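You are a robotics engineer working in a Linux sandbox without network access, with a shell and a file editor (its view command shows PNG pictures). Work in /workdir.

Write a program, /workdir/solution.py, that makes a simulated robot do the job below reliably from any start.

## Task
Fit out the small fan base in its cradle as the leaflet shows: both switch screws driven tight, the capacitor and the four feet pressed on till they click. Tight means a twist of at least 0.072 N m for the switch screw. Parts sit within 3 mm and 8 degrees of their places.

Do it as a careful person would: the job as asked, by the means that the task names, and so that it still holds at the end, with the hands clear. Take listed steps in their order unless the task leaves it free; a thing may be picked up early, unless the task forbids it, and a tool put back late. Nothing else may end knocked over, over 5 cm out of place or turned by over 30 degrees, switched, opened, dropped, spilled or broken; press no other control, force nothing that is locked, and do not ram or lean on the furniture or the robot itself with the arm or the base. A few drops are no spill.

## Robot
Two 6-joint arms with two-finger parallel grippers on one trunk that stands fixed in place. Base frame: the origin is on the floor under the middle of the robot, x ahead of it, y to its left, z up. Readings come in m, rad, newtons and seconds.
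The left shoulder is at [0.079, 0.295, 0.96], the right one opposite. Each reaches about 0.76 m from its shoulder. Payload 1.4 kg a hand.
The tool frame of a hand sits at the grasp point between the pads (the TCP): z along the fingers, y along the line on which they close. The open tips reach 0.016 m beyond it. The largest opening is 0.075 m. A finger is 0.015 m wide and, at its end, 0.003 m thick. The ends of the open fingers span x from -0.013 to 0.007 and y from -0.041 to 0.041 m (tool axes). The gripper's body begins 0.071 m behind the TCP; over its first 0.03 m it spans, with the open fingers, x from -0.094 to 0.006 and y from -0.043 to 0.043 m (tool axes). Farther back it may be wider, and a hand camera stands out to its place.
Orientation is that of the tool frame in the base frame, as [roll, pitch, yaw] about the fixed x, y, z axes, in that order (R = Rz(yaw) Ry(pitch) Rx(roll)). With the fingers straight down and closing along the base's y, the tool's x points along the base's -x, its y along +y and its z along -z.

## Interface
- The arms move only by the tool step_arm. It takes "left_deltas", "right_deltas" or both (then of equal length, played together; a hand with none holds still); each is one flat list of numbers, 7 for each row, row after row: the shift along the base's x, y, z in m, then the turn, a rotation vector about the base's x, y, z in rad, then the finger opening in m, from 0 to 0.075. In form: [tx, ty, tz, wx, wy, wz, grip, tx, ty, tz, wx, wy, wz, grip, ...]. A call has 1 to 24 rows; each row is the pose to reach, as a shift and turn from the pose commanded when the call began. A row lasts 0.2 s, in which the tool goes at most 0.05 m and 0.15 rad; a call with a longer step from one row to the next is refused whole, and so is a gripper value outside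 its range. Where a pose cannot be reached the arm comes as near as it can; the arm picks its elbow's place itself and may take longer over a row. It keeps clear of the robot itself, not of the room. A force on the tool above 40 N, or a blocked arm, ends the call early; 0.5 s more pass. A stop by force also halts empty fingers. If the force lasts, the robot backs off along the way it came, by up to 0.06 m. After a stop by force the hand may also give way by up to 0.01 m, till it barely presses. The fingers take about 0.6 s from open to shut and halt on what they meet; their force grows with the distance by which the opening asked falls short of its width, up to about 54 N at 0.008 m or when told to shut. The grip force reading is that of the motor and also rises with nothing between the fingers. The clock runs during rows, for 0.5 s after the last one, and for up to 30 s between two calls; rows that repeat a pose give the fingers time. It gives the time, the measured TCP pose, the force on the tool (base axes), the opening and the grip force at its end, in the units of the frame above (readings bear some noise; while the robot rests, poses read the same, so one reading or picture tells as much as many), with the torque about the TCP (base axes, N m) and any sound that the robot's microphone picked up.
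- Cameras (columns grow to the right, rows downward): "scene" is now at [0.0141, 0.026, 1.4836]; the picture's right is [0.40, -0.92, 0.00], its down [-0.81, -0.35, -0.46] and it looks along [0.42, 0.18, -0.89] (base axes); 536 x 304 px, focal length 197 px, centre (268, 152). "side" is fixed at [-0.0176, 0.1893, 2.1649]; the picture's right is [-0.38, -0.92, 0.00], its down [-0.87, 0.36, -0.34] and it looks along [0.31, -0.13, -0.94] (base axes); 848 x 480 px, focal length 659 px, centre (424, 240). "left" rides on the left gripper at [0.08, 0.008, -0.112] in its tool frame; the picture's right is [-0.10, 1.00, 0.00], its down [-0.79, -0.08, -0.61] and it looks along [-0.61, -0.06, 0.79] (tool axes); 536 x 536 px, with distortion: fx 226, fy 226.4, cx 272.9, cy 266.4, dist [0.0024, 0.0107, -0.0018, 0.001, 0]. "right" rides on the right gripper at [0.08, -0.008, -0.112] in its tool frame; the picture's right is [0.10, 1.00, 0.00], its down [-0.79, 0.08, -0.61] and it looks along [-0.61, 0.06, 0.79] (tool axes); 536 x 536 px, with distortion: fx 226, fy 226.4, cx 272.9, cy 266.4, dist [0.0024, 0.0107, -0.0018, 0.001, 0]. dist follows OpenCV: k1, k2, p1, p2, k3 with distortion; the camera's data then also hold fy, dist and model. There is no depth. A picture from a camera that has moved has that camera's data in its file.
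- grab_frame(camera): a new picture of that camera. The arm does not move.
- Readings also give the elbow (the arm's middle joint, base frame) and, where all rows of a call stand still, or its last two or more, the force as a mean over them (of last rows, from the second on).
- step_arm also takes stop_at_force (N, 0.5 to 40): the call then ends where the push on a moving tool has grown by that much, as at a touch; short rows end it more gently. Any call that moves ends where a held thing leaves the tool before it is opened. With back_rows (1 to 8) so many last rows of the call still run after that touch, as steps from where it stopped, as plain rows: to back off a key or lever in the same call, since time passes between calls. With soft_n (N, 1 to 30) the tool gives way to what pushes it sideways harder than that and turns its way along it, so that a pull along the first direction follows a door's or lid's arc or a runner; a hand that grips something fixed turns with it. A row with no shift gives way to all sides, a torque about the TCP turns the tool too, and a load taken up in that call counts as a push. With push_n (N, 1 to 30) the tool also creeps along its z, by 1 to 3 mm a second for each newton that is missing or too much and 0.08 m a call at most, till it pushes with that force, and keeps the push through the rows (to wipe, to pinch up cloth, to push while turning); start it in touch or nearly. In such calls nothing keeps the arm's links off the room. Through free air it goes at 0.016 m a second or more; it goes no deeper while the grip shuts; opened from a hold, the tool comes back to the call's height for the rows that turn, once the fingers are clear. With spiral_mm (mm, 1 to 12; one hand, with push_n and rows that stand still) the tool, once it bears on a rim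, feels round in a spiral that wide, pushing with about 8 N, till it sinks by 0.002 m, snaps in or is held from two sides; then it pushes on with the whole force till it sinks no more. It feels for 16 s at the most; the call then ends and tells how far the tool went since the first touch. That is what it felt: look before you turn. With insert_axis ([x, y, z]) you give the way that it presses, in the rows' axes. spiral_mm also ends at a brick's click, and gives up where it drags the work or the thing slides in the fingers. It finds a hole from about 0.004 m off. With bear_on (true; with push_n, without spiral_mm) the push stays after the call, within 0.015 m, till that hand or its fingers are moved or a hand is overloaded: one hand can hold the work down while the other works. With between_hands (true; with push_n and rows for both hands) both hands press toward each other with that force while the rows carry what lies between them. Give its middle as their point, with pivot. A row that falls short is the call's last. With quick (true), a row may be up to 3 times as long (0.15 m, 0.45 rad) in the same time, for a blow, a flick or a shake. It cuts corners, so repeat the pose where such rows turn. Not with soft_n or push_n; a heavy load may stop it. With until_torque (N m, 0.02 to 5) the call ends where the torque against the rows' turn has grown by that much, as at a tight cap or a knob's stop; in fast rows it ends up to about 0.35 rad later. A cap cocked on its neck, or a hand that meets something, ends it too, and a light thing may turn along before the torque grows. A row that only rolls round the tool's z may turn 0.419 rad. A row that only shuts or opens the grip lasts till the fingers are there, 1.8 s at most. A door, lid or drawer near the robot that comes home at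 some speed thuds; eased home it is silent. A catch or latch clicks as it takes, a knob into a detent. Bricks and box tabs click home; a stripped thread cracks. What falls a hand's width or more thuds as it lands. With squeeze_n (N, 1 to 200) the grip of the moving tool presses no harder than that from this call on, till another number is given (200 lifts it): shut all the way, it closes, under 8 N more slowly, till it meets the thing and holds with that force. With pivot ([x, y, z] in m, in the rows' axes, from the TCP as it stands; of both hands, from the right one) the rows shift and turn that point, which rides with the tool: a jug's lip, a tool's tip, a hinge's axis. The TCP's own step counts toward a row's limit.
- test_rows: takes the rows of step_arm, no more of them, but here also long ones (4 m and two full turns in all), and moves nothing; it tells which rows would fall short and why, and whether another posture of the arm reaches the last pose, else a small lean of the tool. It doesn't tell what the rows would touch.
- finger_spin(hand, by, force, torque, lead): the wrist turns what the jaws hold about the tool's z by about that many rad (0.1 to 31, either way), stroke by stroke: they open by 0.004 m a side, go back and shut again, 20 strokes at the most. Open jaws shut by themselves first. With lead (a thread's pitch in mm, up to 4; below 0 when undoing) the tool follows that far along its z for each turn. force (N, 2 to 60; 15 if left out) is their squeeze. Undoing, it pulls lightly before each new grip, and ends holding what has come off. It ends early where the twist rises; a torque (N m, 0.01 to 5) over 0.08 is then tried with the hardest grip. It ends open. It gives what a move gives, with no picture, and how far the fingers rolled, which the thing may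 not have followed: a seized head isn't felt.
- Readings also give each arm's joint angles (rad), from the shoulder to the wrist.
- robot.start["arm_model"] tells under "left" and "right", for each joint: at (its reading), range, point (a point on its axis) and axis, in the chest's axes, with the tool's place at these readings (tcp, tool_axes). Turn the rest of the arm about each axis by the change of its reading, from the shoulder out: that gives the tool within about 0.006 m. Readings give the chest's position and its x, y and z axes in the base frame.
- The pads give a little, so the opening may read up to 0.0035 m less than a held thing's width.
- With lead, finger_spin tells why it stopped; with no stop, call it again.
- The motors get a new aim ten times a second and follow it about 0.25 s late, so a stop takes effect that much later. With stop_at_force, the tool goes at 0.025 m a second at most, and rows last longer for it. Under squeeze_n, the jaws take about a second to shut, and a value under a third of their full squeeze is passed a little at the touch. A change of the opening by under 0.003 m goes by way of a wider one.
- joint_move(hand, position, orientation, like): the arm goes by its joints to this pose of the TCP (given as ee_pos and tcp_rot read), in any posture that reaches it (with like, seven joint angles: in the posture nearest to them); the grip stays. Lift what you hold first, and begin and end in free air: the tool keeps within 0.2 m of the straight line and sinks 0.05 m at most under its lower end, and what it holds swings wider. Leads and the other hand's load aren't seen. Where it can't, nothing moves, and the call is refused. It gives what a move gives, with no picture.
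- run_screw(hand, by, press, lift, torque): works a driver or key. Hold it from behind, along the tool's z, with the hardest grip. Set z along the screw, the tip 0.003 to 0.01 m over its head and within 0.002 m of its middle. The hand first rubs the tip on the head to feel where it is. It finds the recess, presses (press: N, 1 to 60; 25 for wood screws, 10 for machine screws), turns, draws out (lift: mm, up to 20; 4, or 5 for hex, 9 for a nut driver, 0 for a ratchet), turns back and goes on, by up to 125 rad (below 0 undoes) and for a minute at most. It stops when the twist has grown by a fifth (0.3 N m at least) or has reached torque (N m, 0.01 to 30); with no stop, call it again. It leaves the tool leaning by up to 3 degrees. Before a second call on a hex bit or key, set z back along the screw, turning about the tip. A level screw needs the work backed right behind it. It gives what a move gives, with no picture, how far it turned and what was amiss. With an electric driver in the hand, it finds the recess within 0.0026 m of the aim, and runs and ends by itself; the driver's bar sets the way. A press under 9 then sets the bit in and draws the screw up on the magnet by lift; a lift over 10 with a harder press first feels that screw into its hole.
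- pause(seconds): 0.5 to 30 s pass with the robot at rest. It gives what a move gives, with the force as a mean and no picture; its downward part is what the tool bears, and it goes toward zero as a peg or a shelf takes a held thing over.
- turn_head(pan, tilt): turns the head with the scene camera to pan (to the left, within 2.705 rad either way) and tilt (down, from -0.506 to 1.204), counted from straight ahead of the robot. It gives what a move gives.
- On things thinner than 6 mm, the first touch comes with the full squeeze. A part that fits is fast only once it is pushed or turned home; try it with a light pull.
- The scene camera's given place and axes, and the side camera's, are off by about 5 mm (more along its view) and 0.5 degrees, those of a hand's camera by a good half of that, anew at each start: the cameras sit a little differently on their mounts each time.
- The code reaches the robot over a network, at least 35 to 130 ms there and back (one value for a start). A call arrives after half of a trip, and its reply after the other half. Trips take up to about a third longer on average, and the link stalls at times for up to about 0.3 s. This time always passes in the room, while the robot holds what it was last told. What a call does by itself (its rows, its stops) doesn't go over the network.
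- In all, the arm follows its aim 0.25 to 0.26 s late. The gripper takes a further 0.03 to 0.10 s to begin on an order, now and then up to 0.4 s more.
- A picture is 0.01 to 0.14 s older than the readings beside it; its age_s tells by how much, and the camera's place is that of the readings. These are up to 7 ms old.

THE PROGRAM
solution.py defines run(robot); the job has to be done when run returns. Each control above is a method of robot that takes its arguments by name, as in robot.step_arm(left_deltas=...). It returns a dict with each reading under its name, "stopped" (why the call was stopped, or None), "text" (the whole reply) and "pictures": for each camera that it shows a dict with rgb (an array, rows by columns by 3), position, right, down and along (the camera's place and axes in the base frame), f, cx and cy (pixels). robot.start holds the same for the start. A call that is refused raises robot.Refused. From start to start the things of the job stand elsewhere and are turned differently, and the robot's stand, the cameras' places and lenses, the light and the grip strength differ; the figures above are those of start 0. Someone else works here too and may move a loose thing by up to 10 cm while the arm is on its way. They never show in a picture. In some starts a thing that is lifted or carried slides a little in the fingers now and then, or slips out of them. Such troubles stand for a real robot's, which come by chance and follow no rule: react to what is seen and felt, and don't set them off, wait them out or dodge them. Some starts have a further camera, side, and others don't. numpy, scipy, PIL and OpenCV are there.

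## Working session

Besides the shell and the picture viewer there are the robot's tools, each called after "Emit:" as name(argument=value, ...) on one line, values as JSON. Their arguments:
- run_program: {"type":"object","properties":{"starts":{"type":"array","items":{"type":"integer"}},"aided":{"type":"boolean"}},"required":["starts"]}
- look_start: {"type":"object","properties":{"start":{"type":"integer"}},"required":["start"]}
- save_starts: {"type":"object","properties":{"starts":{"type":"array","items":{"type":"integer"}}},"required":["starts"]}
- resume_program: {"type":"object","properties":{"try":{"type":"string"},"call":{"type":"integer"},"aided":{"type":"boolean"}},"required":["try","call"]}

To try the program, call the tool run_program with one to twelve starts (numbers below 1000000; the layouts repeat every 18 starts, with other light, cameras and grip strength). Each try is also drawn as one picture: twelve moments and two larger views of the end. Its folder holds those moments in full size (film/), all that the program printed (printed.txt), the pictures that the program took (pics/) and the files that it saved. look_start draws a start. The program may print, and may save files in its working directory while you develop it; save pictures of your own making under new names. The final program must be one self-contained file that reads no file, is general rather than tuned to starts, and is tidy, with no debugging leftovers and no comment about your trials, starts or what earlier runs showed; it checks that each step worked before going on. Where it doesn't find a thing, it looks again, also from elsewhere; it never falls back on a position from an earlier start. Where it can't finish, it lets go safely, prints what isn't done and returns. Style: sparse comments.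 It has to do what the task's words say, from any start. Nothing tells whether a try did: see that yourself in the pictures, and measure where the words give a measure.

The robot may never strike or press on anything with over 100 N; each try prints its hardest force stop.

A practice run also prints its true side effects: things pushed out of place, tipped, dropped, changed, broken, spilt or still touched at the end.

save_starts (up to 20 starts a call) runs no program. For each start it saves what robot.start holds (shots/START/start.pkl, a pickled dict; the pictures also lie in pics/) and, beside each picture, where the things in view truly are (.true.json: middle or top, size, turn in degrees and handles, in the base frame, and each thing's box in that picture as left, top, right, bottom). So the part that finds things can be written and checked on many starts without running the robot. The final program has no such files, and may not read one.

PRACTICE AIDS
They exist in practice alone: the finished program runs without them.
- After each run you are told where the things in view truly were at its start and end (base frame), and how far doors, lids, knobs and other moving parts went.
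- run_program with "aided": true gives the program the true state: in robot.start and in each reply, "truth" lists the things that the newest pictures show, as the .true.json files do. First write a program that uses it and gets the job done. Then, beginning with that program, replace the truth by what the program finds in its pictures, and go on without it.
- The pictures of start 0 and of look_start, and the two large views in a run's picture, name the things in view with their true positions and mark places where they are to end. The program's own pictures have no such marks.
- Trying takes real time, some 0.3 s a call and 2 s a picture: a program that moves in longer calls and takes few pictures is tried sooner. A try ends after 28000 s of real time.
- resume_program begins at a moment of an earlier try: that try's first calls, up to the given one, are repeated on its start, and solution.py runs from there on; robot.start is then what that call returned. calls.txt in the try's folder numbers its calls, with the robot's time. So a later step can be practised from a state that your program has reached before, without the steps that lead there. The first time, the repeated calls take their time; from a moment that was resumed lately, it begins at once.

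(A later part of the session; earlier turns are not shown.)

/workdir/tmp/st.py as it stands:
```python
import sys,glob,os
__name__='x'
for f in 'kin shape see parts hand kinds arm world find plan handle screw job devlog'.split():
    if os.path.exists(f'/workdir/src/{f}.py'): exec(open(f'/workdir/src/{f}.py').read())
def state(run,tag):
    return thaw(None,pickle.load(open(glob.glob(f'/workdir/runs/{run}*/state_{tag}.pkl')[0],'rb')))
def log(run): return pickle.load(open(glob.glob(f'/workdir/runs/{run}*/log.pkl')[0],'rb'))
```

```bash
cd /workdir; cat src/plan.py src/handle.py src/screw.py src/devlog.py
```

```text
# ---------------------------------------------------------------- choosing grips

def grip_costs(bench, arm, thing, T, slack, only=None):
    """For each grip of the thing at the pose T the least cost of having the hand there, and the tool's pose for it."""
    G, width, _ = thing.kind.grips
    tools = T @ thing.kind.turns[:, None] @ G
    cost = np.full(tools.shape[:2], np.inf)
    ok = (abs(tools[..., 2, 1]) < 0.125) & (tools[..., 2, 2] < 0.05) & (True if only is None else only)
    room, elbow = np.zeros((2,) + ok.shape)
    q, room[ok] = arm.reach(tools[ok])
    elbow[ok] = q[:, 2]
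    for w in np.unique(width):
        some = (room > 0.01) & (width == w)
        if some.any():
            hand = tools[some]
            clear = bench.room(arm, hand, hand_balls(round((w + slack) / MM), arm.side), but=thing, alone=True)
            eye = hand[:, :3, :3] @ unit(arm.lens[:3, 3])
            cost[some] = np.where(clear < 0.001, np.inf, (np.arccos(-hand[:, 2, 2].clip(-1, 1)) / 0.9) ** 2 + (1 - eye[:, 2]) + 30 * hand[:, 2, 1] ** 2
                                  + 1.5 * np.maximum(0, 1 - room[some] / 0.2) ** 2 + 7 * np.maximum(0, 1.05 - elbow[some]) ** 2 + 1.5 * np.maximum(0, 1 - clear / 0.004) ** 2)
    best = cost.argmin(0)
    return cost.min(0), tools[best, np.arange(len(G))]


def seat_costs(bench, arm, thing, seat):
    """As grip_costs for the part in its seat; where the fingers have no room there, they may let go a little above it."""
    best = None
    for drop in np.linspace(0, seat.drop, 4 if seat.drop else 1):
        cost, tools = grip_costs(bench, arm, thing, shifted(bench.base @ seat.T, EZ * drop), 0.005)
        cost = cost + drop * 120
        if best is None:
            best = [cost, tools, np.zeros(len(cost))]
        else:
            better = cost < best[0]
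            best[0][better], best[1][better], best[2][better] = cost[better], tools[better], drop
    return best


def spare_spots(bench, thing):
    """Free places on the bench within easy reach of the left arm, of the right arm and of both."""
    grid = apply(bench.base, [(x, y, 0.004) for x in np.arange(bench.front, 0.1, 0.01) for y in np.arange(-0.42, 0.3, 0.01)])
    ball = np.zeros((1, 4))
    saved, bench.ceiling = bench.ceiling, 0
    free = bench.room(None, [pose(None, p) for p in grid], ball, but=thing, alone=True) - thing.shape.ball[3]
    bench.ceiling = saved
    cramped = 3 * np.maximum(0, 0.03 - free) + 10 * (free < 0.008)
    away = [np.linalg.norm(grid[:, :2] - arm.root[:2], axis=1) for arm in bench.arms]
    scores = [abs(away[0] - 0.38), abs(away[1] - 0.38), np.maximum(*away)]
    return [grid[k] for k in {(score + cramped).argmin() for score in scores} if free[k] > 0.008]


class Move:
    """One arm takes the thing by a grip and brings the tool to a pose; the thing lies in the rest, or is in its seat if that is None."""

    def __init__(self, cost, arm, G, width, take, put=None, rest=None, drop=0.0):
        self.cost, self.arm, self.G, self.width, self.take, self.put, self.rest, self.drop = cost, arm, G, width, take, put, rest, drop


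def next_move(bench, thing, seat):
    """The first move of the cheapest way to the seat, which may lead over up to three spare places."""
    G, width, own = thing.kind.grips
    here = [grip_costs(bench, arm, thing, thing.T, 0.009) for arm in bench.arms]
    there = [seat_costs(bench, arm, thing, seat) for arm in bench.arms]
    start, goal = np.array([h[0] for h in here]) + own, np.array([t[0] for t in there])
    a, g = np.unravel_index((start + goal).argmin(), start.shape)
    best = Move((start + goal)[a, g], bench.arms[a], G[g], width[g], here[a][1][g], there[a][1][g], None, there[a][2][g])
    if best.cost > 6 and np.isfinite(start).any():
        stops = []
        for spot in spare_spots(bench, thing):
            for index, rest in enumerate(thing.kind.rests[:None if thing.rest else 1]):
                period = 2 * math.pi / (len(thing.kind.turns) if abs(rest[2, 2]) > 0.99 else 1)
                for yaw in np.arange(0, period - 1e-6, math.pi / 6):
                    both = [grip_costs(bench, arm, thing, flat(spot[0], spot[1], TABLE, yaw) @ rest, 0.009) for arm in bench.arms]
                    stops.append((np.array([b[0] for b in both]), [b[1] for b in both], index))
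        costs = np.array([s[0].ravel() for s in stops]).reshape(len(stops), start.size)
        fare = np.tile(own, 2) + 1.5
        onward = (costs + goal.ravel() + fare).min(1)
        links = np.array([(costs + row + fare).min(1) for row in costs]).reshape(len(stops), len(stops))
        for _ in range(2 if stops else 0):
            onward = np.minimum(onward, (links + onward).min(1))
        total = costs + start.ravel() + onward[:, None]
        if stops and total.min() < best.cost:
            k, a, g = np.unravel_index(total.argmin(), (len(stops),) + start.shape)
            best = Move(total.min(), bench.arms[a], G[g], width[g], here[a][1][g], stops[k][1][a][g], stops[k][2])
    best.dbg = start.min(1), goal.min(1)
    return best if np.isfinite(best.cost) else None


class Seat:
    """A part's place in the base. depth: how far it goes down after it first meets something. drop: how high it may be let go."""

    def __init__(self, name, x, y, z, depth, drop=0.0, push=0.0):
        self.name, self.T, self.depth, self.drop, self.push = name, flat(x * MM, y * MM, z * MM), depth * MM, drop * MM, push


SEATS = ([Seat(colour + ' key', -34, y, FLOOR - 12.5, 12.5, 4) for colour, y in (('red', 33), ('white', 11), ('yellow', -11), ('blue', -33))]
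         + [Seat('switch', -34, 0, BOSS, 8.6)] + [Seat('screw', -34, y, BOSS - 4.3, 7.3) for y in (61, -61)]
         + [Seat('capacitor', 18, -47, FLOOR, 9, push=25), Seat('terminal', 6, 8, FLOOR, 10, 3), Seat('weight', 18, 55, FLOOR, 13, 3),
            Seat('grommet', 73.65, 0, 62.4, 17.6, 10), Seat('plate', 0, 0, POST, 3.2)]
         + [Seat('foot', x, y, RIM - 11.5, 11.5, push=25) for x, y in POSTS])


# ---------------------------------------------------------------- taking, carrying and fitting

def nearest_turn(kind, T, like):
    """Of the poses that look the same as T the one nearest to another."""
    if kind.round:
        x = T[:3, :3].T @ like[:3, 0]
        return T @ flat(0, 0, 0, math.atan2(x[1], x[0]))
    return max((T @ turn for turn in kind.turns), key=lambda S: np.trace(S[:3, :3].T @ like[:3, :3]))


def presence(view, thing, T):
    """The share of the thing's outline in the picture that is filled with its colour."""
    mask = paint(view, np.zeros(view.odd.shape, np.uint8), thing.shape, T)
    y, x = np.nonzero(cv2.erode(mask, np.ones((3, 3))))
    pts = view.on_level(np.c_[x, y], apply(T, thing.kind.middle)[2]) if len(x) else np.zeros((0, 3))
    ok = ~view.hidden(pts[::3], but=thing.T)
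    return np.mean((view.odd & np.isin(view.colour, FAMILY[thing.kind.colour]))[y, x][::3][ok]) if ok.sum() > 3 else 0.0


def confirm(bench, view, thing):
    """Correct the thing's pose by a close picture; False if it is not there."""
    sort_colours(view)
    view.hiders = [h for h in view.hiders if h[1] is not thing.T] + [(BASE, bench.base, 0), (CRADLE, bench.base, 0)]
    stiff, best = lying(thing.kind, thing.T, 0.0025, 0.08), None
    for dx, dy in ((0, 0), (3, 0), (-3, 0), (0, 3), (0, -3)):
        fit = fit_edges(thing.shape, shifted(thing.T, (dx * MM, dy * MM, 0)), [view], stiff, (5, 4, 3, 2, 1.5, 1.5), thing.T)
        best = fit if best is None or fit.share > best.share + 0.02 else best
    seen = presence(view, thing, best.T)
    say('confirm', thing.name, 'share %.2f presence %.2f' % (best.share, seen), (best.T - thing.T)[:3, 3] * 1e3, pic=(view, thing.shape, best.T))
    if best.share > 0.45 and seen > 0.5:
        thing.T = best.T
        return True
    return False


def leeway(R, shift, turn):
    """Weights for Arm.settle: what the tool may be off by along and about these axes (mm, mrad)."""
    return block_diag(R.T, R.T) / (np.r_[np.ones(3) * shift, np.ones(3) * turn] * 1e-3)[:, None]


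def upright_axes(tool):
    """Axes with z up and y along the line on which the fingers close."""
    return flat(0, 0, 0, math.atan2(-tool[0, 1], tool[1, 1]))[:3, :3]


def take(bench, move, thing):
    arm, G, width, tool = move.arm, move.G, move.width, move.take
    for slack in (0.024, 0.02, 0.016, 0.012, 0.009):
        balls = hand_balls(round((width + slack) / MM), arm.side)
        if bench.room(arm, tool, balls, but=thing, alone=True)[0] > 0.003:
            break
    back = max((unit(-tool[:3, 2] + EZ * k) for k in (0.3, 1, 5)),
               key=lambda d: min(0.006, bench.room(arm, [shifted(tool, d * s) for s in (0.01, 0.02, 0.035)], balls, but=thing, alone=True).min()))
    clear = max(0.03, thing.shape.ball[3] * 0.5)
    bench.travel(arm, arm.solve(shifted(tool, back * clear))[0], width + slack)
    arm.settle(lambda: shifted(tool, back * clear), leeway(upright_axes(tool), (5, 1.5, 6), 40), tries=4)
    if not confirm(bench, bench.look(arm, learn=False), thing):
        recover(bench, thing, thing.at)
        return False
    tool = nearest_turn(thing.kind, thing.T, tool @ inv(G)) @ G
    arm.settle(lambda: shifted(tool, back * clear), leeway(upright_axes(tool), (5, slack / MM / 8, 6), 40), tries=4)
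    arm.follow([arm.solve(shifted(tool, back * k))[0] for k in (0.015, 0.008, 0.001)])
    n = len(arm.dbg)
    off = arm.settle(lambda: tool, leeway(upright_axes(tool), np.array([1.3, 0.9, 1]) * thing.kind.ease, (30, 70, 30)), tries=14)
    slip = untwist(inv(tool) @ arm.tool())
    if off < 2:
        arm.fingers(0)
    say('take', thing.name, arm.name, 'q2 %.2f off %.1f n %d' % (arm.q[2], off, len(arm.dbg) - n), slip * 1e3, 'gap %.1f of %.1f' % (arm.gap * 1e3, width * 1e3), arm.reply[arm.name + '_grasp_force'])
    if not -0.005 < arm.gap - width < 0.002:
        arm.fingers(width + slack)
        arm.follow([arm.solve(shifted(tool, back * clear))[0]], pace=0.5)
        return False
    thing.held, thing.T, arm.load = inv(G @ twist(slip * (1, 0, 1, 0, 1, 0))), None, thing
    return True


def rise(bench, arm, height=0.035):
    arm.follow([bench.raised(arm, arm.q, h) for h in (0.006, 0.014, height)], pace=0.5)


def in_hand(thing):
    """How firmly the pads fix the held thing's pose, for fit_edges."""
    A = adjoint(pose(None, (0, 0, -0.01)) @ thing.held)
    stiff = A.T @ np.diag(1 / np.square([0.0025, 0.0005, 0.0025, 0.02, 0.08, 0.02 + 0.2 * thing.kind.round])) @ A
    stiff[5, 5] += 1e6 * thing.kind.round
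    return stiff


def gauge(bench, arm, watcher, base):
    """Pictures from both hands tell how the thing is held and where the base stands as this arm reckons it."""
    thing, views = arm.load, [bench.look(a, learn=False) for a in (arm, watcher) if a is not None]
    start, tool = thing.held, arm.tool()
    centre = pose(None, (tool @ start)[:3, 3])
    H0 = block_diag(in_hand(thing), np.diag(1 / np.square([0.002] * 3 + [0.006] * 3)), np.diag(1 / np.square([0.003] * 3 + [0.015] * 3)))
    P = tool @ start
    maps = [(np.eye(6, 18), np.eye(6, 18, 6)), (np.c_[np.eye(6), np.zeros((6, 6)), adjoint(inv(P) @ centre)],
                                                np.c_[np.zeros((6, 6)), np.eye(6), adjoint(inv(base) @ centre)])]
    H1, g1 = H0.copy(), np.zeros(18)
    for view, (_, J) in zip(views, maps):
        view.hiders = [h for h in view.hiders if h[0] is not thing.shape or any(h[1] is t.T for t in bench.things)] + [(BASE, bench.base, 0)]
        if view.base is not None:
            H1 += J.T @ view.info @ J / 4
            g1 += J.T @ view.info @ untwist(inv(base) @ view.base) / 4
    x, loose = np.linalg.solve(H1, g1), np.linalg.inv(H1)
    for reaches in ((6, 4, 3, 2), (3, 2, 1.5), (2, 1.5, 1.5)):
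        H, g, shares = H1.copy(), g1.copy(), []
        for view, (J, _) in zip(views, maps):
            stiff = np.linalg.inv(J @ loose @ J.T)
            fit = fit_edges(thing.shape, P @ twist(J @ x), [view], stiff, reaches)
            shares.append(fit.share)
            if fit.share > 0.35:
                H += J.T @ fit.info @ J / 4
                g += J.T @ ((fit.info + stiff) @ untwist(inv(P) @ fit.T) - stiff @ J @ x) / 4
        x = np.linalg.solve(H, g)
    thing.held = start @ twist(x[:6])
    sd = np.sqrt(np.diag(np.linalg.inv(H)))
    say('gauge', np.array(shares), 'base', np.array([v.share for v in views]), 'part', x[:6] * 1e3, 'base', x[6:12] * 1e3, 'sd', sd[:3] * 1e3,
        pic=[(v, thing.shape, P @ twist(J @ x)) for v, (J, _) in zip(views, maps)])
    return base @ twist(x[6:12]), max(shares)


def watch(bench, arm):
    """Bring the free hand's camera to where it sees the other hand's load from the side."""
    thing, watcher, tool = arm.load, bench.other(arm), arm.tool()
    T = tool @ thing.held
    target = apply(T, thing.kind.middle)
    sight = unit(apply(tool, arm.lens[:3, 3]) - target)
    hiders = [(hand_shape(round(arm.gap / MM)), inv(tool)), (BASE, inv(bench.base))]

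    def merit(eye):
        pts = apply(T, thing.shape.P[thing.shape.seen(apply(inv(T), eye))][::2])
        for shape, back in hiders:
            pts = pts[~shape.blocks(apply(back, pts), apply(back, eye), 0.001)]
        return len(pts) * (1 - (unit(eye - target) @ sight) ** 2) / max(np.linalg.norm(eye - target), 0.16) ** 2

    return watcher if bench.face(watcher, target, 0.17, merit=merit) else None


def release(bench, arm):
    thing, width = arm.load, arm.gap + 0.002
    arm.shake([arm.q], [0.6] * 2)
    thing.T, thing.held, arm.load = arm.tool() @ thing.held, None, None
    for slack in (0.016, 0.012, 0.008, 0.005):
        if bench.room(arm, arm.tool(), hand_balls(round((width + slack) / MM), arm.side), but=thing, alone=True)[0] > 0.0015:
            break
    arm.fingers(width + slack)
    rise(bench, arm)


def set_down(bench, move, thing):
    arm, goal = move.arm, move.put @ inv(move.G)
    bench.travel(arm, arm.solve(shifted(move.put, EZ * 0.025))[0])
    gauge(bench, arm, None, bench.base)
    tool = nearest_turn(thing.kind, goal, move.put @ inv(thing.held)) @ inv(thing.held)
    arm.follow([arm.solve(shifted(tool, EZ * 0.005))[0]], pace=0.3)
    arm.settle(lambda: shifted(tool, EZ * 0.003), leeway(np.eye(3), (3, 3, 2), (15, 15, 50)))
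    for _ in range(3):
        before = arm.tool()[2, 3]
        arm.dip(0.004)
        if before - arm.tool()[2, 3] < 0.001 and before < tool[2, 3] + 0.002:
            break
    off = (arm.tool() - tool)[:3, 3]
    say('set down', off * 1e3)
    release(bench, arm)
    thing.T, thing.rest = shifted(goal, off * (1, 1, 0)), move.rest


def aim(arm, goal, hover=0.0025, tries=10):
    """Hold the load so that lowering it by the shoulder brings it to the goal."""
    thing = arm.load
    tool, size = goal @ inv(thing.held), thing.shape.ball[3]
    lever = goal[:3, 3] - tool[:3, 3]
    moved = np.block([[np.eye(3), np.cross(lever, np.eye(3))], [np.zeros((3, 3)), np.eye(3)]])
    arc = moved @ arm.chain.jacobian(arm.q)[:, 1]
    along = np.eye(6) - np.outer(arc / arc[2] * (1, 1, 0, 1, 1, 1), np.eye(6)[2])
    lean, spin = min(25, 1 / size), 80 if thing.kind.round else min(20, 0.5 / size)
    return arm.settle(lambda: tool, leeway(np.eye(3), (0.55, 0.55, 1.8), (lean, lean, spin)) @ along @ moved, np.eye(6)[2] * hover / 0.0018, tries)


def insert(bench, move, thing, seat):
    arm, base = move.arm, bench.base
    hover = shifted(move.put, EZ * (seat.depth - move.drop + 0.008))
    bench.travel(arm, arm.solve(shifted(hover, EZ * 0.012))[0])
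    arm.follow([arm.solve(hover)[0]], pace=0.3)
    watcher = watch(bench, arm)

    def goal(height=0.0):
        return shifted(nearest_turn(thing.kind, base @ seat.T, move.put @ inv(move.G)), EZ * height)

    def at(height):
        return arm.solve(goal(height) @ inv(thing.held))[0]

    def error():
        return untwist(inv(goal()) @ arm.tool() @ thing.held)

    for attempt in range(6):
        for turn in range(3):
            base, share = gauge(bench, arm, watcher, base)
            before, n = arm.q, len(arm.dbg)
            off = aim(arm, goal(seat.depth))
            say('  aim %.1f n %d q2 %.2f' % (off, len(arm.dbg) - n, arm.q[2]), error() * 1e3)
            if abs(arm.q - before)[:3].max() < 0.002:
                break
        low = max(seat.depth - 0.0035, move.drop - 0.001, -0.001)
        for _ in range(3):
            arm.dip(max(0.002, error()[2] - low))
            say('  dip', error() * 1e3)
            if error()[2] < low + 0.0005:
                break
        if error()[2] < max(seat.depth - 0.0022, move.drop + 0.001):
            break
        arm.follow([at(seat.depth + 0.006)], pace=0.3)
    else:
        return False
    tip = thing.held[:3, 3]
    arm.follow([at(h) for h in np.linspace(max(error()[2], move.drop), move.drop, 4)[1:]], force=-EZ * 2 * (not move.drop), at=tip)
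    say('  seat', error() * 1e3)
    text = arm.reply['text']
    if error()[2] > move.drop + 0.001:
        text += arm.shake([arm.q, at(move.drop)], [0.9] * 6, -EZ * 4, tip)
        say('  shaken', error() * 1e3)
    for force in (4, 8, 12, 16, 20)[:5 * (seat.push > 0)]:
        if 'snap' in text:
            break
        text = arm.dip(0.001, force, tip)
        say('  push', force, error() * 1e3)
    release(bench, arm)
    thing.T, thing.fitted = bench.base @ seat.T, True
    view = bench.look(arm, learn=False)
    say('left it', tru(thing.name.split()[0], thing.at), pic=(view, thing.shape, (bench.base if view.base is None else view.base) @ seat.T))
    return True


def fit_part(bench, seat):
    loose = [t for t in bench.things if t.name == seat.name and not t.fitted]
    thing = min(loose, key=lambda t: np.linalg.norm(t.at - apply(bench.base, seat.T[:3, 3])))
    for _ in range(6):
        move = next_move(bench, thing, seat)
        if move is None:
            raise Trouble('no grip for the ' + thing.name)
        say('move', thing.name, move.arm.name, 'cost %.1f' % move.cost, 'tilt', np.degrees(np.arccos([-move.take[2, 2], -move.put[2, 2]])), move.rest, move.drop)
        if not take(bench, move, thing):
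            continue
        rise(bench, move.arm)
        if move.rest is not None:
            set_down(bench, move, thing)
        elif insert(bench, move, thing, seat):
            return
        else:
            break
    raise Trouble('the %s is not in' % thing.name)


# ---------------------------------------------------------------- driving the screws

def driver_grip(lean, height):
    return pose(rot(-EY * math.radians(lean)) @ DOWN, (0, 0, height * MM))


def sweep(bench, arm, G, at, lifts, but=None):
    """The longest run of turns, clockwise, through which the hand can hold the upright driver with its tip at the point."""
    yaws = math.atan2(*(at - arm.root)[1::-1]) + np.radians(np.arange(180, -181, -5))
    ok = np.ones(len(yaws), bool)
    for lift in lifts:
        tools = np.array([flat(*(at + EZ * lift), yaw) @ G for yaw in yaws])
        ok &= arm.reach(tools)[1] > 0.03
        if ok.any():
            ok[ok] = bench.room(arm, tools[ok], hand_balls(23, arm.side), but=but, alone=True) > 0.005
    names = ndimage.label(ok)[0]
    return yaws[names == np.bincount(names[ok]).argmax()] if ok.any() else yaws[:0]


def handle_end(view, T):
    """How far along its axis the driver is from T, by the lower end of its yellow handle; None if that does not show."""
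    eye = apply(inv(T), view.T[:3, 3])
    front, s = unit(eye * (1, 1, 0)), np.arange(-25, 25, 0.25) * MM
    pts = [front * 0.0063 + np.cross(EZ, front) * u + np.outer(0.060 + s, EZ) for u in (-0.0015, 0, 0.0015)]
    c = view.colours(view.project(apply(T, np.vstack(pts)))).reshape(3, -1, 3).mean(0)
    yellow = (c[:, :2].min(1) - c[:, 2]) / (c.max(1) + 20)
    k = np.argmin(np.cumsum(yellow - 0.42))
    if not 16 < k < len(s) - 16 or yellow[k:k + 16].mean() < 0.45:
        return None
    return s[k - 8 + np.argmax(ndimage.gaussian_filter1d(c[:, :2].min(1) - c[:, 2], 2, order=1)[k - 8:k + 9])]


import pickle, time, traceback, os, base64, zlib
np.set_printoptions(precision=1, suppress=True, linewidth=200)
SPY = None
class Spy:
    def __init__(s, robot):
        global SPY
        SPY = s
        s._r = robot; s.start = robot.start; s.Refused = robot.Refused; s.calls = []; s.n = 0; s.t = 0; s.truth = None; s.log = open('log.txt', 'w'); s.pics = 0
    def __getattr__(s, k):
        f = getattr(s._r, k)
        def g(**kw):
            s.n += 1
            o = f(**kw); s.t = o.get('t', s.t)
            if o.get('truth') is not None: s.truth = o['truth']
            s.pics += k == 'grab_frame'
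            if o.get('stopped') or extra(o.get('text', '')) and k != 'grab_frame': say('  !!', k, extra(o['text'])[:300])
            s.calls.append((k, kw, {a: ({c: {x: y for x, y in p.items() if x != 'rgb'} for c, p in b.items()} if a == 'pictures' else b) for a, b in o.items()}))
            return o
        return g
def extra(text):
    return ' | '.join(l for l in text.split('\n') if l and not l.startswith(('left', 'right', 'chest', 'head', 't:', 'stops so far')))
def draw(v, shape, T, size=300):
    uv = v.project(apply(T, shape.hull)); lo, hi = uv.min(0), uv.max(0); c = (lo + hi) / 2; r = min(max(hi - lo) / 2 * 1.25 + 14, 270); k = size / (2 * r)
    M = np.array([[k, 0, k * (0.5 - c[0] + r) - 0.5], [0, k, k * (0.5 - c[1] + r) - 0.5]])
    im = cv2.warpAffine(v.rgb, M, (size, size), flags=cv2.INTER_CUBIC).astype(np.float32)
    im = (255 * np.clip(im / max(np.percentile(im, 99.5), 1), 0, 1) ** 0.8).astype(np.uint8)[..., ::-1].copy()
    idx = v.visible(shape, T)
    if len(idx):
        for p in v.project(apply(T, shape.P[idx])) @ M[:, :2].T + M[:, 2]:
            cv2.circle(im, (int(p[0] * 16), int(p[1] * 16)), 12, (255, 0, 255), -1, cv2.LINE_AA, 4)
    return im[::-1, ::-1].copy()
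def say(*words, pic=None):
    line = '%d %.0fs ' % (SPY.n, SPY.t) + ' '.join(np.array2string(w, precision=2 if abs(w).max() <= 1 else 1) if isinstance(w, np.ndarray) and w.size else str(w) for w in words)
    print(line, file=SPY.log, flush=True)
    for i, p in enumerate([] if pic is None else pic if isinstance(pic, list) else [pic]):
        im = draw(*p); cv2.putText(im, '%d %s' % (SPY.n, words[0]), (3, 14), 0, 0.5, (0, 0, 255), 1)
        cv2.imwrite('dbg_%04d_%d.jpg' % (SPY.n, i), im)
def freeze(bench):
    arms = [{k: v for k, v in a.__dict__.items() if k not in ('robot', 'chain', 'load')} | {'chain': a.chain.__dict__, 'load': bench.things.index(a.load) if a.load else None} for a in bench.arms]
    things = [{k: v for k, v in t.__dict__.items() if k not in ('kind', 'shape')} for t in bench.things]
    rest = {k: v for k, v in bench.__dict__.items() if k not in ('robot', 'arms', 'things', 'rig', 'clutter')}
    sight = [(bench.arms.index(s[0]),) + s[1:] for s in bench.rig.sightings]
    return dict(arms=arms, things=things, rest=rest, sight=sight, base=bench.rig.base, clutter=(bench.clutter.back, np.packbits(bench.clutter.field < 0)), n=SPY.n if SPY else 0)
def thaw(robot, d):
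    W = Bench.__new__(Bench); W.__dict__.update(d['rest']); W.robot = robot; W.things = []; W.arms = []
    for t in d['things']:
        th = Thing(t['name'], None, 0); th.__dict__.update(t); W.things.append(th)
    for a in d['arms']:
        A = Arm.__new__(Arm); A.__dict__.update(a); A.dbg = []; A.robot = robot; A.chain = Chain.__new__(Chain); A.chain.__dict__.update(a['chain'])
        A.load = None if a['load'] is None else W.things[a['load']]; W.arms.append(A)
    W.rig = Rig(W.arms, d['base']); W.rig.sightings = [(W.arms[s[0]],) + s[1:] for s in d['sight']]
    W.clutter = Clutter.__new__(Clutter); W.clutter.back = d['clutter'][0]
    solid = np.unpackbits(d['clutter'][1])[:np.prod(Clutter.CELLS)].reshape(Clutter.CELLS) > 0
    W.clutter.field = ndimage.distance_transform_edt(~solid).astype(np.float32) * Clutter.STEP - 0.002
    return W
def checkpoint(bench, tag):
    pickle.dump(freeze(bench), open('state_%s.pkl' % tag, 'wb')); say('CHECKPOINT', tag)
def resumed(robot):
    d = pickle.loads(zlib.decompress(base64.b64decode(STATE))); robot.n = d['n']
    return thaw(robot, d)
def finish(robot):
    import resource
    print('calls', robot.n, 'pics', robot.pics, 't', robot.t, 'cpu', round(time.process_time()), 'MB', resource.getrusage(0).ru_maxrss // 1024)
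    pickle.dump(dict(calls=robot.calls, start=robot.start), open('log.pkl', 'wb'))
def trouble():
    say('EXC', traceback.format_exc()[-700:] if not isinstance(sys.exc_info()[1], Trouble) else sys.exc_info()[1])
def tru(name, near=None):
    L = [t for t in SPY.truth or [] if name in t['name'] and 'centre' in t and (name != 'screw' or 'driver' not in t['name'])]
    if near is not None: L = sorted(L, key=lambda t: np.linalg.norm(t['centre'] - near))[:1]
    return [(t['centre'], t['yaw'], t['tilt']) for t in L]
import sys
START = int(os.getcwd().split('start')[-1]) if 'start' in os.getcwd() else 0
```

```bash
cd /workdir; cat src/find.py; cat tmp/e2.py; cat tmp/pv.py; cat runs/017_start50/log.txt | tail -30
```

```text
# ---------------------------------------------------------------- finding the parts

COMPASS = np.array([[math.cos(a), math.sin(a)] for a in np.arange(16) * math.pi / 8])
FAMILY = {GREY: (GREY, BENCH), RED: (RED,), YELLOW: (YELLOW,), BLUE: (BLUE,), GREEN: (GREEN, MAT), WOOD: (WOOD,)}
USUALLY_AT = {'plate': (0, 0.3, 0), 'driver': (0.1, -0.3, 0)}


def paint(view, mask, shape, T, value=1):
    M = inv(view.T) @ T
    for corners in shape.corners:
        X = apply(M, corners)
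        if (X[:, 2] > 0.005).sum() > 2:
            uv = view.pixels(X[X[:, 2] > 0.005])
            cv2.fillConvexPoly(mask, cv2.convexHull(np.round(uv * 8).astype(np.int32)), value, shift=3)
    return mask


def grown(mask, by):
    return cv2.dilate(mask.astype(np.uint8), cv2.getStructuringElement(cv2.MORPH_ELLIPSE, (2 * by + 1,) * 2)) > 0


def sort_colours(view):
    """Gives the view a colour name for each pixel, its shade against the bench, and a mask of what stands out."""
    L = np.log(view.img + 6)
    hue = np.stack([L[..., 0] - L[..., 1], L[..., 2] - L[..., 1]], -1)
    bright, arm = hue[::4, ::4][L[::4, ::4, 1] > 4.5], view.arm
    tint = arm.tint
    for within in (0.1, 0.07, 0.05, 0.05):
        near = bright[np.linalg.norm(bright - tint, axis=1) < within]
        tint = np.median(near, 0) if len(near) > 1200 else tint
    arm.tint = arm.tint + (tint - arm.tint) * 0.5
    view.colour = np.array([cdist(row - tint, HUES, 'sqeuclidean').argmin(1) for row in hue], np.uint8)
    light, plain = L[::4, ::4, 1], (view.colour[::4, ::4] == BENCH) & (L[::4, ::4, 1] > 4.2)
    weight = plain
    for _ in range(2):
        share = cv2.GaussianBlur(weight.astype(np.float32), (0, 0), 7)
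        level = (cv2.GaussianBlur(light * weight, (0, 0), 7) + 5e-3) / (share + 1e-3)
        weight = plain & (abs(light - level) < 0.2)
    view.shade = (L[..., 1] - cv2.resize(level, L.shape[1::-1])).astype(np.float16)
    view.odd = (view.colour != BENCH) | (view.shade < -0.6) | (view.shade > 0.22)


class Blob:
    def __init__(self, view, pixels, unsure):
        reach = pixels @ COMPASS.T
        ends = pixels[reach.argmax(0)]
        self.reach, self.middle = reach.max(0) + 0.4, pixels.mean(0)
        self.sure = ~unsure[ends[:, 1], ends[:, 0]]
        self.shade = float(np.median(view.shade[pixels[:, 1], pixels[:, 0]]))


def blobs(view, colour, hidden):
    mask = view.odd & np.isin(view.colour, FAMILY[colour]) & ~hidden
    others = view.odd & ~mask & ~hidden & (cv2.erode(view.odd.astype(np.uint8), np.ones((5, 5))) > 0)
    strong = np.isin(view.colour, (RED, YELLOW, BLUE, TEAL, GREEN, WOOD)) & others
    strong = cv2.morphologyEx(strong.astype(np.uint8), cv2.MORPH_OPEN, np.ones((4, 4)))
    if colour == GREY:
        mask &= ~grown(strong & (view.colour != WOOD), 2)
    unsure = grown(hidden, 2) | (grown(strong, 3) if colour == GREY else False) | (grown(others, 2) if colour == WOOD else False)
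    unsure[:3], unsure[-3:], unsure[:, :3], unsure[:, -3:] = True, True, True, True
    solid = cv2.morphologyEx(mask.astype(np.uint8), cv2.MORPH_CLOSE, np.ones((3, 3)))
    if colour != GREY:
        solid = cv2.morphologyEx(solid, cv2.MORPH_OPEN, np.ones((3, 3)))
    count, names, stats, _ = cv2.connectedComponentsWithStats(solid)
    for k in np.nonzero(stats[1:, 4] > 14)[0] + 1:
        x, y, w, h = stats[k, :4]
        yield Blob(view, np.argwhere(names[y:y + h, x:x + w] == k)[:, ::-1] + (x, y), unsure)


def guesses(view, blob, kind, floor):
    """Ways the part could lie to cover the blob, as (misfit, rest, pose), the best first."""
    out = []
    if blob.sure.sum() < 9:
        return out
    for index, rest in enumerate(kind.rests):
        upright = abs(rest[2, 2]) > 0.99
        yaws = np.arange(0, 2 * math.pi / (len(kind.turns) if upright else 1) - 1e-6, math.pi / 12)
        turned_ = np.array([flat(0, 0, floor, a) @ rest for a in yaws])
        pts = kind.blob @ turned_[:, :3, :3].transpose(0, 2, 1) + turned_[:, None, :3, 3]
        level = (pts[0, :, 2].max() + pts[0, :, 2].min()) / 2
        middle, weight = np.tile(blob.middle, (len(yaws), 1)), blob.sure + 0.02
        solver = np.linalg.pinv(COMPASS * weight[:, None]) * weight
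        for turn in range(3):
            at = view.on_level(middle, level) * (1, 1, 0)
            uv = view.project((pts + at[:, None]).reshape(-1, 3)).reshape(len(yaws), -1, 2)
            reach = (uv @ COMPASS.T).max(1)
            step = (blob.reach - reach) @ solver.T
            left = blob.reach - reach - step @ COMPASS.T
            left -= np.clip(np.average(left, 1, weight), -0.5, 0.5 if kind.colour == GREY else 1.2)[:, None]
            size = (reach[:, :8] + reach[:, 8:]).mean(1)
            misfit = np.sqrt(np.mean(np.where(blob.sure, left, np.maximum(left, 0)) ** 2, 1) * 16 / blob.sure.sum()) / (size + 10)
            middle = middle + step
            if misfit.min() > 0.2:
                break
        at = view.on_level(middle, level) * (1, 1, 0)
        dips = np.nonzero((misfit <= np.roll(misfit, 1)) & (misfit <= np.roll(misfit, -1)) & (misfit < 0.085))[0]
        out += [(misfit[k], index, shifted(turned_[k], at[k])) for k in dips]
    return sorted(out, key=lambda g: g[0] + 0.012 * (g[1] > 0))


def lying(kind, T, slack=0.004, spin=0.2):
    """The stiffness of a pose on the bench, for fit_edges."""
    R = np.kron(np.eye(2), T[:3, :3])
    height, lean = kind.give
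    stiff = R.T @ np.diag(1 / np.square([slack, slack, height * MM, lean, lean, spin])) @ R
    stiff[5, 5] += 1e6 * kind.round
    return stiff


class Sighting:
    def __init__(self, name, rest, T, score, view):
        self.name, self.rest, self.T, self.score, self.view = name, rest, T, score, view
        self.at = apply(T, KINDS[name].middle)
        self.weight = 1 / np.linalg.norm(self.at - view.T[:3, 3]) ** 2


def sightings(view, names, hidden, where, floor=TABLE):
    """The parts of these names that the picture may show at places which pass the test where."""
    out = []
    for colour in {KINDS[name].colour for name in names}:
        for blob in blobs(view, colour, hidden):
            if view.rays(blob.middle)[0, 2] > -0.15 or not where(view.on_level(blob.middle, floor + 0.012)[0]):
                continue
            options = [(misfit + 0.012 * (rest > 0), name, rest, T) for name in names
                       if KINDS[name].colour == colour and KINDS[name].off_shade(blob.shade) < 0.35
                       for misfit, rest, T in guesses(view, blob, KINDS[name], floor)[:3]]
            options.sort(key=lambda o: o[0])
            for misfit, name, rest, T in options[:4]:
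                if misfit < options[0][0] + 0.03:
                    kind = KINDS[name]
                    reaches = (8, 6, 4, 3, 2, 1.5) if kind.shape.ball[3] > 0.04 else (3, 2, 1.5, 1.5)
                    fit = fit_edges(kind.shape, T, [view], lying(kind, T), reaches)
                    score = fit.share - 7 * misfit - kind.off_shade(blob.shade) - 0.015 * (~blob.sure).sum()
                    out.append(Sighting(name, rest, fit.T, score, view))
                    out[-1].dbg = (fit.share, misfit, blob.shade, blob.sure.sum())
    return out


def agree(seen, wanted):
    """Sort sightings into things, the best attested first. wanted: how many there are of each name."""
    wanted, found = dict(wanted), []
    seen = [s for s in seen if s.score > 0.2]
    while True:
        best = (0.0, None)
        for seed in seen:
            if wanted.get(seed.name, 0) > 0:
                near, votes = 0.006 + 0.1 * KINDS[seed.name].shape.ball[3], {}
                for s in seen:
                    if (s.name, s.rest) == (seed.name, seed.rest) and np.linalg.norm(s.at - seed.at) < near:
                        votes[s.view] = max(votes.get(s.view, 0), (s.score - 0.2) ** 2 * s.weight * (0.75 if s.rest else 1))
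                merit = sum(votes.values()) + (seed.score - 0.2) ** 2 * seed.weight
                best = (merit, seed) if merit > best[0] else best
        merit, seed = best
        if seed is None:
            return found
        seed.merit = merit
        found.append(seed)
        wanted[seed.name] -= 1
        back, shape = inv(seed.T), KINDS[seed.name].shape
        seen = [s for s in seen if shape.depth(apply(back, [s.at]))[0] > 0.006 or {s.name, seed.name} == {'driver', 'tool block'}]


class Clutter:
    """The space taken by whatever else stands on the bench, carved out of the pictures."""
    STEP, LOW, CELLS = 0.005, np.array([-0.32, -0.56, 0.003]), (104, 200, 20)

    def __init__(self, base, views):
        self.back = inv(base)
        cells = (*self.CELLS[:2], 10)
        pts = apply(base, np.indices(cells).reshape(3, -1).T * self.STEP + self.LOW)
        empty, filled, low = np.zeros(len(pts), bool), np.zeros(len(pts), int), np.arange(len(pts))
        for view, known in views:
            X = apply(inv(view.T), pts[low])
            uv = view.pixels(X)
            ok = view.inside(uv) & (X[:, 2] > 0.02) & (np.linalg.norm(X, axis=1) < 0.5)
            x, y = np.round(uv[ok]).astype(int).T
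            odd = cv2.morphologyEx((view.odd & (view.colour != MAT)).astype(np.uint8), cv2.MORPH_OPEN, np.ones((3, 3))) > 0
            empty[low[ok]] |= ~grown(odd | known, 2)[y, x]
            filled[low[ok]] += (odd & ~known)[y, x]
            low = low[~empty[low]]
        solid = ndimage.binary_opening(((filled > 1) & ~empty).reshape(cells), np.ones((2, 2, 1)))
        solid = np.pad(solid, ((0, 0), (0, 0), (0, self.CELLS[2] - cells[2])))
        self.field = ndimage.distance_transform_edt(~solid).astype(np.float32) * self.STEP - 0.002

    def distance(self, pts):
        cell = (apply(self.back, pts) - self.LOW) / self.STEP
        return ndimage.map_coordinates(self.field, cell.T, order=1, mode='nearest') + np.maximum(cell[:, 2] - self.CELLS[2], 0) * self.STEP


def screened(bench, view, wide=False):
    """The pixels in which the robot, the fixtures or the known things may stand."""
    if not hasattr(view, 'odd'):
        sort_colours(view)
    hands, rest, leaflet = np.zeros((3,) + view.odd.shape, np.uint8)
    paint(view, hands, hand_shape(round(view.gap / MM)), view.tool)
    paint(view, hands, hand_shape(round(view.beside[1] / MM)), view.beside[0])
    for shape, T in bench.solids():
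        paint(view, leaflet if shape is LEAFLET else rest, shape, T)
    leaflet = grown(leaflet, 2) & ~np.isin(view.colour, (YELLOW, WOOD, BENCH))
    return grown(hands, 4) | leaflet | (grown(rest, 3) if wide else grown(rest & view.odd, 1))


def study(bench, view, names):
    def on_bench(p):
        x, y, _ = apply(inv(bench.base), p)
        return -0.35 < x < 0.3 and -0.55 < y < 0.45 and np.linalg.norm(p - view.T[:3, 3]) < 0.55

    bench.dress(view)
    view.hiders += [(BASE, bench.base, 0), (CRADLE, bench.base, 0)]
    seen = sightings(view, names, screened(bench, view), on_bench)
    vars(view).pop('img', None)
    return seen


def glance(bench, target, distance, **how):
    """A picture of the point by the nearer free hand."""
    for arm in sorted(bench.arms, key=lambda a: np.linalg.norm(target - a.root)):
        if arm.load is None:
            if np.linalg.norm((bench.other(arm).tool()[:3, 3] - target)[:2]) < 0.25:
                bench.park(bench.other(arm))
            view = bench.look_at(arm, target, distance, **how)
            if view is not None:
                return view
    return None


def search(bench, wanted, views, near=None):
    """Find the wanted things: in the pictures at hand, by a closer look at what is in doubt, and by looking round."""
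    seen = [s for view in views for s in study(bench, view, list(wanted))]
    spots = [(-0.16, y, 0) for y in (0, -0.25, 0.25)] + [(0.12, y, 0) for y in (0.1, -0.1, -0.3)] + [(0, 0.3, 0), (0, -0.3, 0)]
    spots, checked = list(apply(bench.base, spots)), []
    if near is not None:
        spots = [np.r_[near[:2] + 0.09 * d, TABLE] for d in [np.zeros(2), *COMPASS[2::4]]] + spots
    for _ in range(20):
        found = agree(seen, wanted)
        missing = [name for name in wanted if sum(s.name == name for s in found) < wanted[name] and 'block' not in name]
        looks = [sum(np.linalg.norm(s.at - p) < 0.02 for p in checked) for s in found]
        doubtful = [(s, n) for s, n in zip(found, looks) if n < (s.merit < 12 and s.rest > 0) + (s.merit < 5 or s.rest > 0) and 'block' not in s.name]
        say('search', [(s.name, s.rest, round(float(s.merit), 1)) for s in found if s.merit < 9 or s.rest], 'missing', missing)
        if doubtful:
            s, n = doubtful[0]
            checked.append(s.at)
            view = glance(bench, s.at, 0.13 + 1.6 * KINDS[s.name].shape.ball[3], **({'spin': 1.1} if n else {}))
        elif missing and spots:
            k = min(range(len(spots)), key=lambda k: np.linalg.norm(spots[k] - apply(bench.base, USUALLY_AT[missing[0]]))) \
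                if missing[0] in USUALLY_AT and near is None else 0
            view = glance(bench, spots.pop(k), 0.32 if 'plate' in missing else 0.24)
        else:
            break
        if view is not None:
            views.append(view)
            new = study(bench, view, list(wanted))
            if doubtful and not view.hidden(s.at[None])[0] and not any(np.linalg.norm(o.at - s.at) < 0.015 and o.score > 0.2 for o in new):
                seen = [o for o in seen if o.name != s.name or np.linalg.norm(o.at - s.at) > 0.015]
            seen += new
    return agree(seen, wanted)


def recover(bench, thing, near):
    """Find a thing again that is not where it was."""
    thing.T = None
    found = search(bench, {thing.name: 1}, [], near)
    if not found:
        raise Trouble('the %s is not to be found' % thing.name)
    thing.T, thing.rest = found[0].T, found[0].rest


def survey(bench):
    """Calibrate both arms on the base, and find every part."""
    views = []
    for arm in bench.arms:
        arm.anchor()
        bench.park(arm)
    bench.find_base()
    for arm in bench.arms:
        own = []
        for spin, tilt, grip in ((0, 0.2, OPEN), (1.3, 0.2, 0.05), (-1.3, 0.2, 0.03), (0, 0.7, OPEN)):
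            arm.grip = grip
            own.append(bench.look_at(arm, apply(bench.base, (0, 0, 0.06)), 0.24, spin=spin, tilt=tilt))
        arm.grip = 0.02
        spots = [(-0.16, 0.22, 0.24), (-0.17, 0, 0.24), (0.12, 0.06, 0.24), (0.02, 0.28, 0.32), (0.12, -0.12, 0.24)] if arm.side > 0 else \
            [(-0.17, -0.12, 0.24), (-0.14, -0.32, 0.24), (0.11, -0.3, 0.28), (0.1, -0.14, 0.24)]
        own += [bench.look_at(arm, apply(bench.base, (x, y, 0)), distance) for x, y, distance in spots]
        own = [view for view in own if view is not None]
        arm.measure_mount(own)
        for view in own:
            vars(view).pop('img', None)
        views += own
        bench.park(arm)
    for _ in range(3):
        bench.rig.improve()
    for s in search(bench, {name: NUMBER.get(name, 1) for name in KINDS}, views):
        bench.things.append(Thing(s.name, s.T, s.rest))
    bench.clutter = Clutter(bench.base, [(view, screened(bench, view, True)) for view in views])
    bench.ceiling, bench.front = TABLE, min(apply(inv(bench.base), t.at)[0] for t in bench.things)
PL=[(8,0),(8,0),(4,0),(4,0),(4,-1.5),(4,-1.5),(8,-4.5),(8,-4.5),(8,2),(8,2),(8,-2.5),(8,-2.5),(4,-1.5),(4,0)]
def run(robot):
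    robot=Spy(robot)
    try:
        W=resumed(robot);arm=W.arms[0]
        for a in W.arms: a.note(robot.start);a.anchor()
        D=arm.load
        D.held=inv(driver_grip(50,100))@twist(np.array([1.5,-1.0,-2.6,-13.3,0.4,0])*1e-3)
        head=SEATS[6].T[:3,3]+(0,0,0.016)
        at=apply(W.base,head)
        yaws=sweep(W,arm,inv(D.held),at,(-0.007,0.006));mid=yaws[len(yaws)//2];say('yaws',np.degrees(yaws[[0,-1]]))
        st={'base':W.base,'z':0.0}
        def tip():
            v=W.look(arm,learn=False);st['v']=v
            if v.base is not None: st['base']=v.base
            s=handle_end(v,v.tool@D.held)
            if s is not None: D.held=D.held@pose(None,EZ*s)
            return apply(inv(st['base']),(arm.tool()@D.held)[:3,3])-head
        def tool(yaw,z): return flat(*apply(st['base'],head+EZ*z),yaw)@inv(D.held)
        def report(tag,pic=True):
            e=tip();T=inv(st['base'])@arm.tool()@D.held
            say(tag,T[:3,:3].T@e*1e3,'lean',T[2,:2]*1e3,'yaw %.0f'%math.degrees(yaw_of(arm.tool()@D.held)),[(c[0][2],c[1]) for c in tru('screw',at)],[t[1:] for t in tru('screwdriver')],pic=(st['v'],SCREW,st['base']@shifted(SEATS[6].T,EZ*st['z'])) if pic else None)
            return e
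        half=math.radians(55);F=8;tip();misses=0;pitch=0
        for stroke in range(14):
            if stroke==10: arm.fingers(0,squeeze_n=30);say('squeeze',arm.gap,arm.reply['left_grasp_force'])
            F=PL[stroke][0]
            y0,y1=mid+half,mid-half
            now=yaw_of(arm.tool()@D.held);now=mid+wrap(now-mid)
            arm.follow([arm.solve(tool(y,st['z']+0.008))[0] for y in np.linspace(now,y0,8)[1:]])
            lever=(tool(y0,0)@D.held-tool(y0,0))[:3,3]
            moved=np.block([[np.eye(3),np.cross(lever,np.eye(3))],[np.zeros((3,3)),np.eye(3)]])
            arc=moved@arm.chain.jacobian(arm.q)[:,1]
            along=np.eye(6)-np.outer(arc/arc[2]*(1,1,0,1,1,1),np.eye(6)[2])
            def goal():
                tip();return tool(y0,st['z'])
            n=len(arm.dbg)
            off=arm.settle(goal,leeway(np.eye(3),(0.9,0.9,2.5),(30,30,100))@along@moved,np.eye(6)[2]*0.005/0.0025,6)
            e=apply(inv(st['base']),(arm.tool()@D.held)[:3,3])-head
            say('aim',stroke,'%.1f'%off,len(arm.dbg)-n,e*1e3)
            arm.dip(e[2]-st['z']+0.006)
            e=report(' dip')
            if e[2]>st['z']-0.0055:
                fx=PL[stroke][1]
                arm.follow([arm.solve(tool(y,e[2]))[0] for y in np.linspace(y0,y1,10)[1:]],pace=1,force=lambda q:-EZ*F+fx*(arm.tool(q)@D.held)[:3,0],at=D.held[:3,3])
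                e=report(' end %.1f F %d'%(fx,F))
                d=(inv(st['base'])@arm.tool()@D.held)[:3,:3].T@e
                if e[2]>st['z']-0.0055 and np.linalg.norm(d[:2])<0.007:
                    pitch+=d[0]/0.115
                    D.held=D.held@pose(None,EZ*0.115)@pose(rot((-d[1]/0.115,d[0]/0.115,0)))@pose(None,-EZ*0.115)
                    s_=handle_end(st['v'],st['v'].tool@D.held)
                    if s_ is not None: D.held=D.held@pose(None,EZ*s_)
                    e=apply(inv(st['base']),(arm.tool()@D.held)[:3,3])-head
                    say('  cal',e*1e3,'pitch %.0f'%(pitch*1e3),arm.reply['left_ft_torque'])
            if e[2]<st['z']-0.0055:
                misses+=1
                if misses>2: break
            else: st['z']=min(0,max(-0.0047,e[2]+0.0025))
            T=arm.tool();arm.follow([arm.solve(shifted(T,EZ*z))[0] for z in (0.002,st['z']-e[2]+0.008)],pace=0.5)
            if stroke==99: sv=dict(st);st['v']=None;checkpoint(W,'near');say(st['z'],pitch)
        report('last')
        st['base']=None;st['v']=None
        checkpoint(W,'half')
    except Exception: trouble()
    finish(robot)
exec(open('tmp/st.py').read())
import json
def views(run,W,first=0,last=10**9):
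    """(call number, view, truth) for every hand picture of a run"""
    L=log(run);files=sorted(glob.glob(f'/workdir/runs/{run}*/pics/*.png'),key=lambda f:int(f.split('/')[-1].split('_')[0]))
    G=[(i,c) for i,c in enumerate(L['calls']) if c[0]=='grab_frame'];files=files[len(files)-len(G):]
    n0=len(open(glob.glob(f'/workdir/runs/{run}*/calls.txt')[0]).read().strip().split('\n'))-len(L['calls'])
    for f,(i,c) in zip(files,G):
        cam=c[1]['camera']
        if cam not in HANDS or not first<=n0+i+1<=last: continue
        r=next((L['calls'][k][2] for k in range(i,-1,-1) if cam+'_joint angles' in L['calls'][k][2]),L['start'])
        d=dict(c[2]['pictures'][cam]);d['rgb']=cv2.imread(f)[...,::-1].copy();v=View(d)
        arm=W.arms[HANDS.index(cam)];arm.note(r);v.arm,v.q,v.play,v.gap=arm,arm.q,np.zeros(6),arm.gap;arm.aim_view(v)
        yield n0+i+1,v,c[2].get('truth')
62 128s gauge [0.8] base [0.] part [ 0.  -1.  -1.  -5.  -9.9  3.3] base [0. 0. 0. 0. 0. 0.] sd [0.22 0.12 0.21]
68 136s   aim 0.9 n 6 q2 1.29 [ 1.  -0.3  5.  -3.3 -5.2  0.4]
69 136s gauge [0.87] base [0.] part [-0.  -0.  -0.1  3.1 -0.8 -0.7] base [0. 0. 0. 0. 0. 0.] sd [0.21 0.1  0.19]
69 136s   aim 0.9 n 0 q2 1.29 [ 0.9 -0.3  5.  -0.1 -6.  -0.4]
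70 137s   dip [-0.5  0.4 -1.   4.2  4.8  1.1]
71 138s   seat [-0.5 -0.5 -1.6  1.8  5.   0.4]
75 142s left it [([0.465, 0.141, 0.823], -90.0, 0)]
75 142s CHECKPOINT 11
75 142s move foot left cost 1.2 tilt [11.9 12. ] None 0.0
81 152s EXC the left arm does not get where it is sent
81 152s move foot left cost 0.3 tilt [12. 12.] None 0.0
84 161s confirm foot share 0.71 presence 1.00 [-2.5 -2.2  0.1]
89 167s take foot left q2 1.06 off 0.4 n 2 [ 0.1  0.3 -0.1  1.5 -5.6 -4.6] gap 18.4 of 20.0 60.2
93 172s gauge [0.82] base [0.] part [ 2.2  0.1 -2.   1.6 41.1  0. ] base [0. 0. 0. 0. 0. 0.] sd [1.1 0.4 1.4]
96 176s   aim 0.8 n 3 q2 0.96 [ 0.1  1.1 14.6 12.7 -3.1 -7.8]
97 176s gauge [0.82] base [0.] part [ 0.5  0.  -1.  -0.  13.4  0. ] base [0. 0. 0. 0. 0. 0.] sd [1.  0.4 1.4]
98 177s   aim 0.9 n 1 q2 0.96 [ 0.1  0.9 13.8 11.9 12.8 -6.8]
99 178s   dip [ 0.5 -1.5  5.4 -3.2  8.9 -5.8]
100 180s   seat [ 0.4  0.1  5.7 -2.3  8.6 -7.2]
101 183s   shaken [-0.4 -0.7  4.5 -1.7  5.1 -2.8]
102 184s   push 4 [ 0.1 -1.2  3.8 -4.   5.2 -4.1]
103 185s   push 8 [ 1.4 -1.2  2.1 -6.9  1.1 -6.1]
104 187s   push 12 [ 2.  -0.7  0.9 -7.3  1.1 -6.3]
105 188s   push 16 [  2.6  -0.6  -0.5 -11.9  -1.1  -7.8]
106 189s   push 20 [  3.   -1.3  -3.4 -25.4  -4.1  -9. ]
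108 192s   !! step_arm heard: thud
110 193s left it [([0.568, 0.202, 0.752], -160.0, 0)]
110 193s CHECKPOINT 13
110 193s move foot left cost 1.2 tilt [11.9 12. ] None 0.0
117 206s EXC the left arm does not get where it is sent
```

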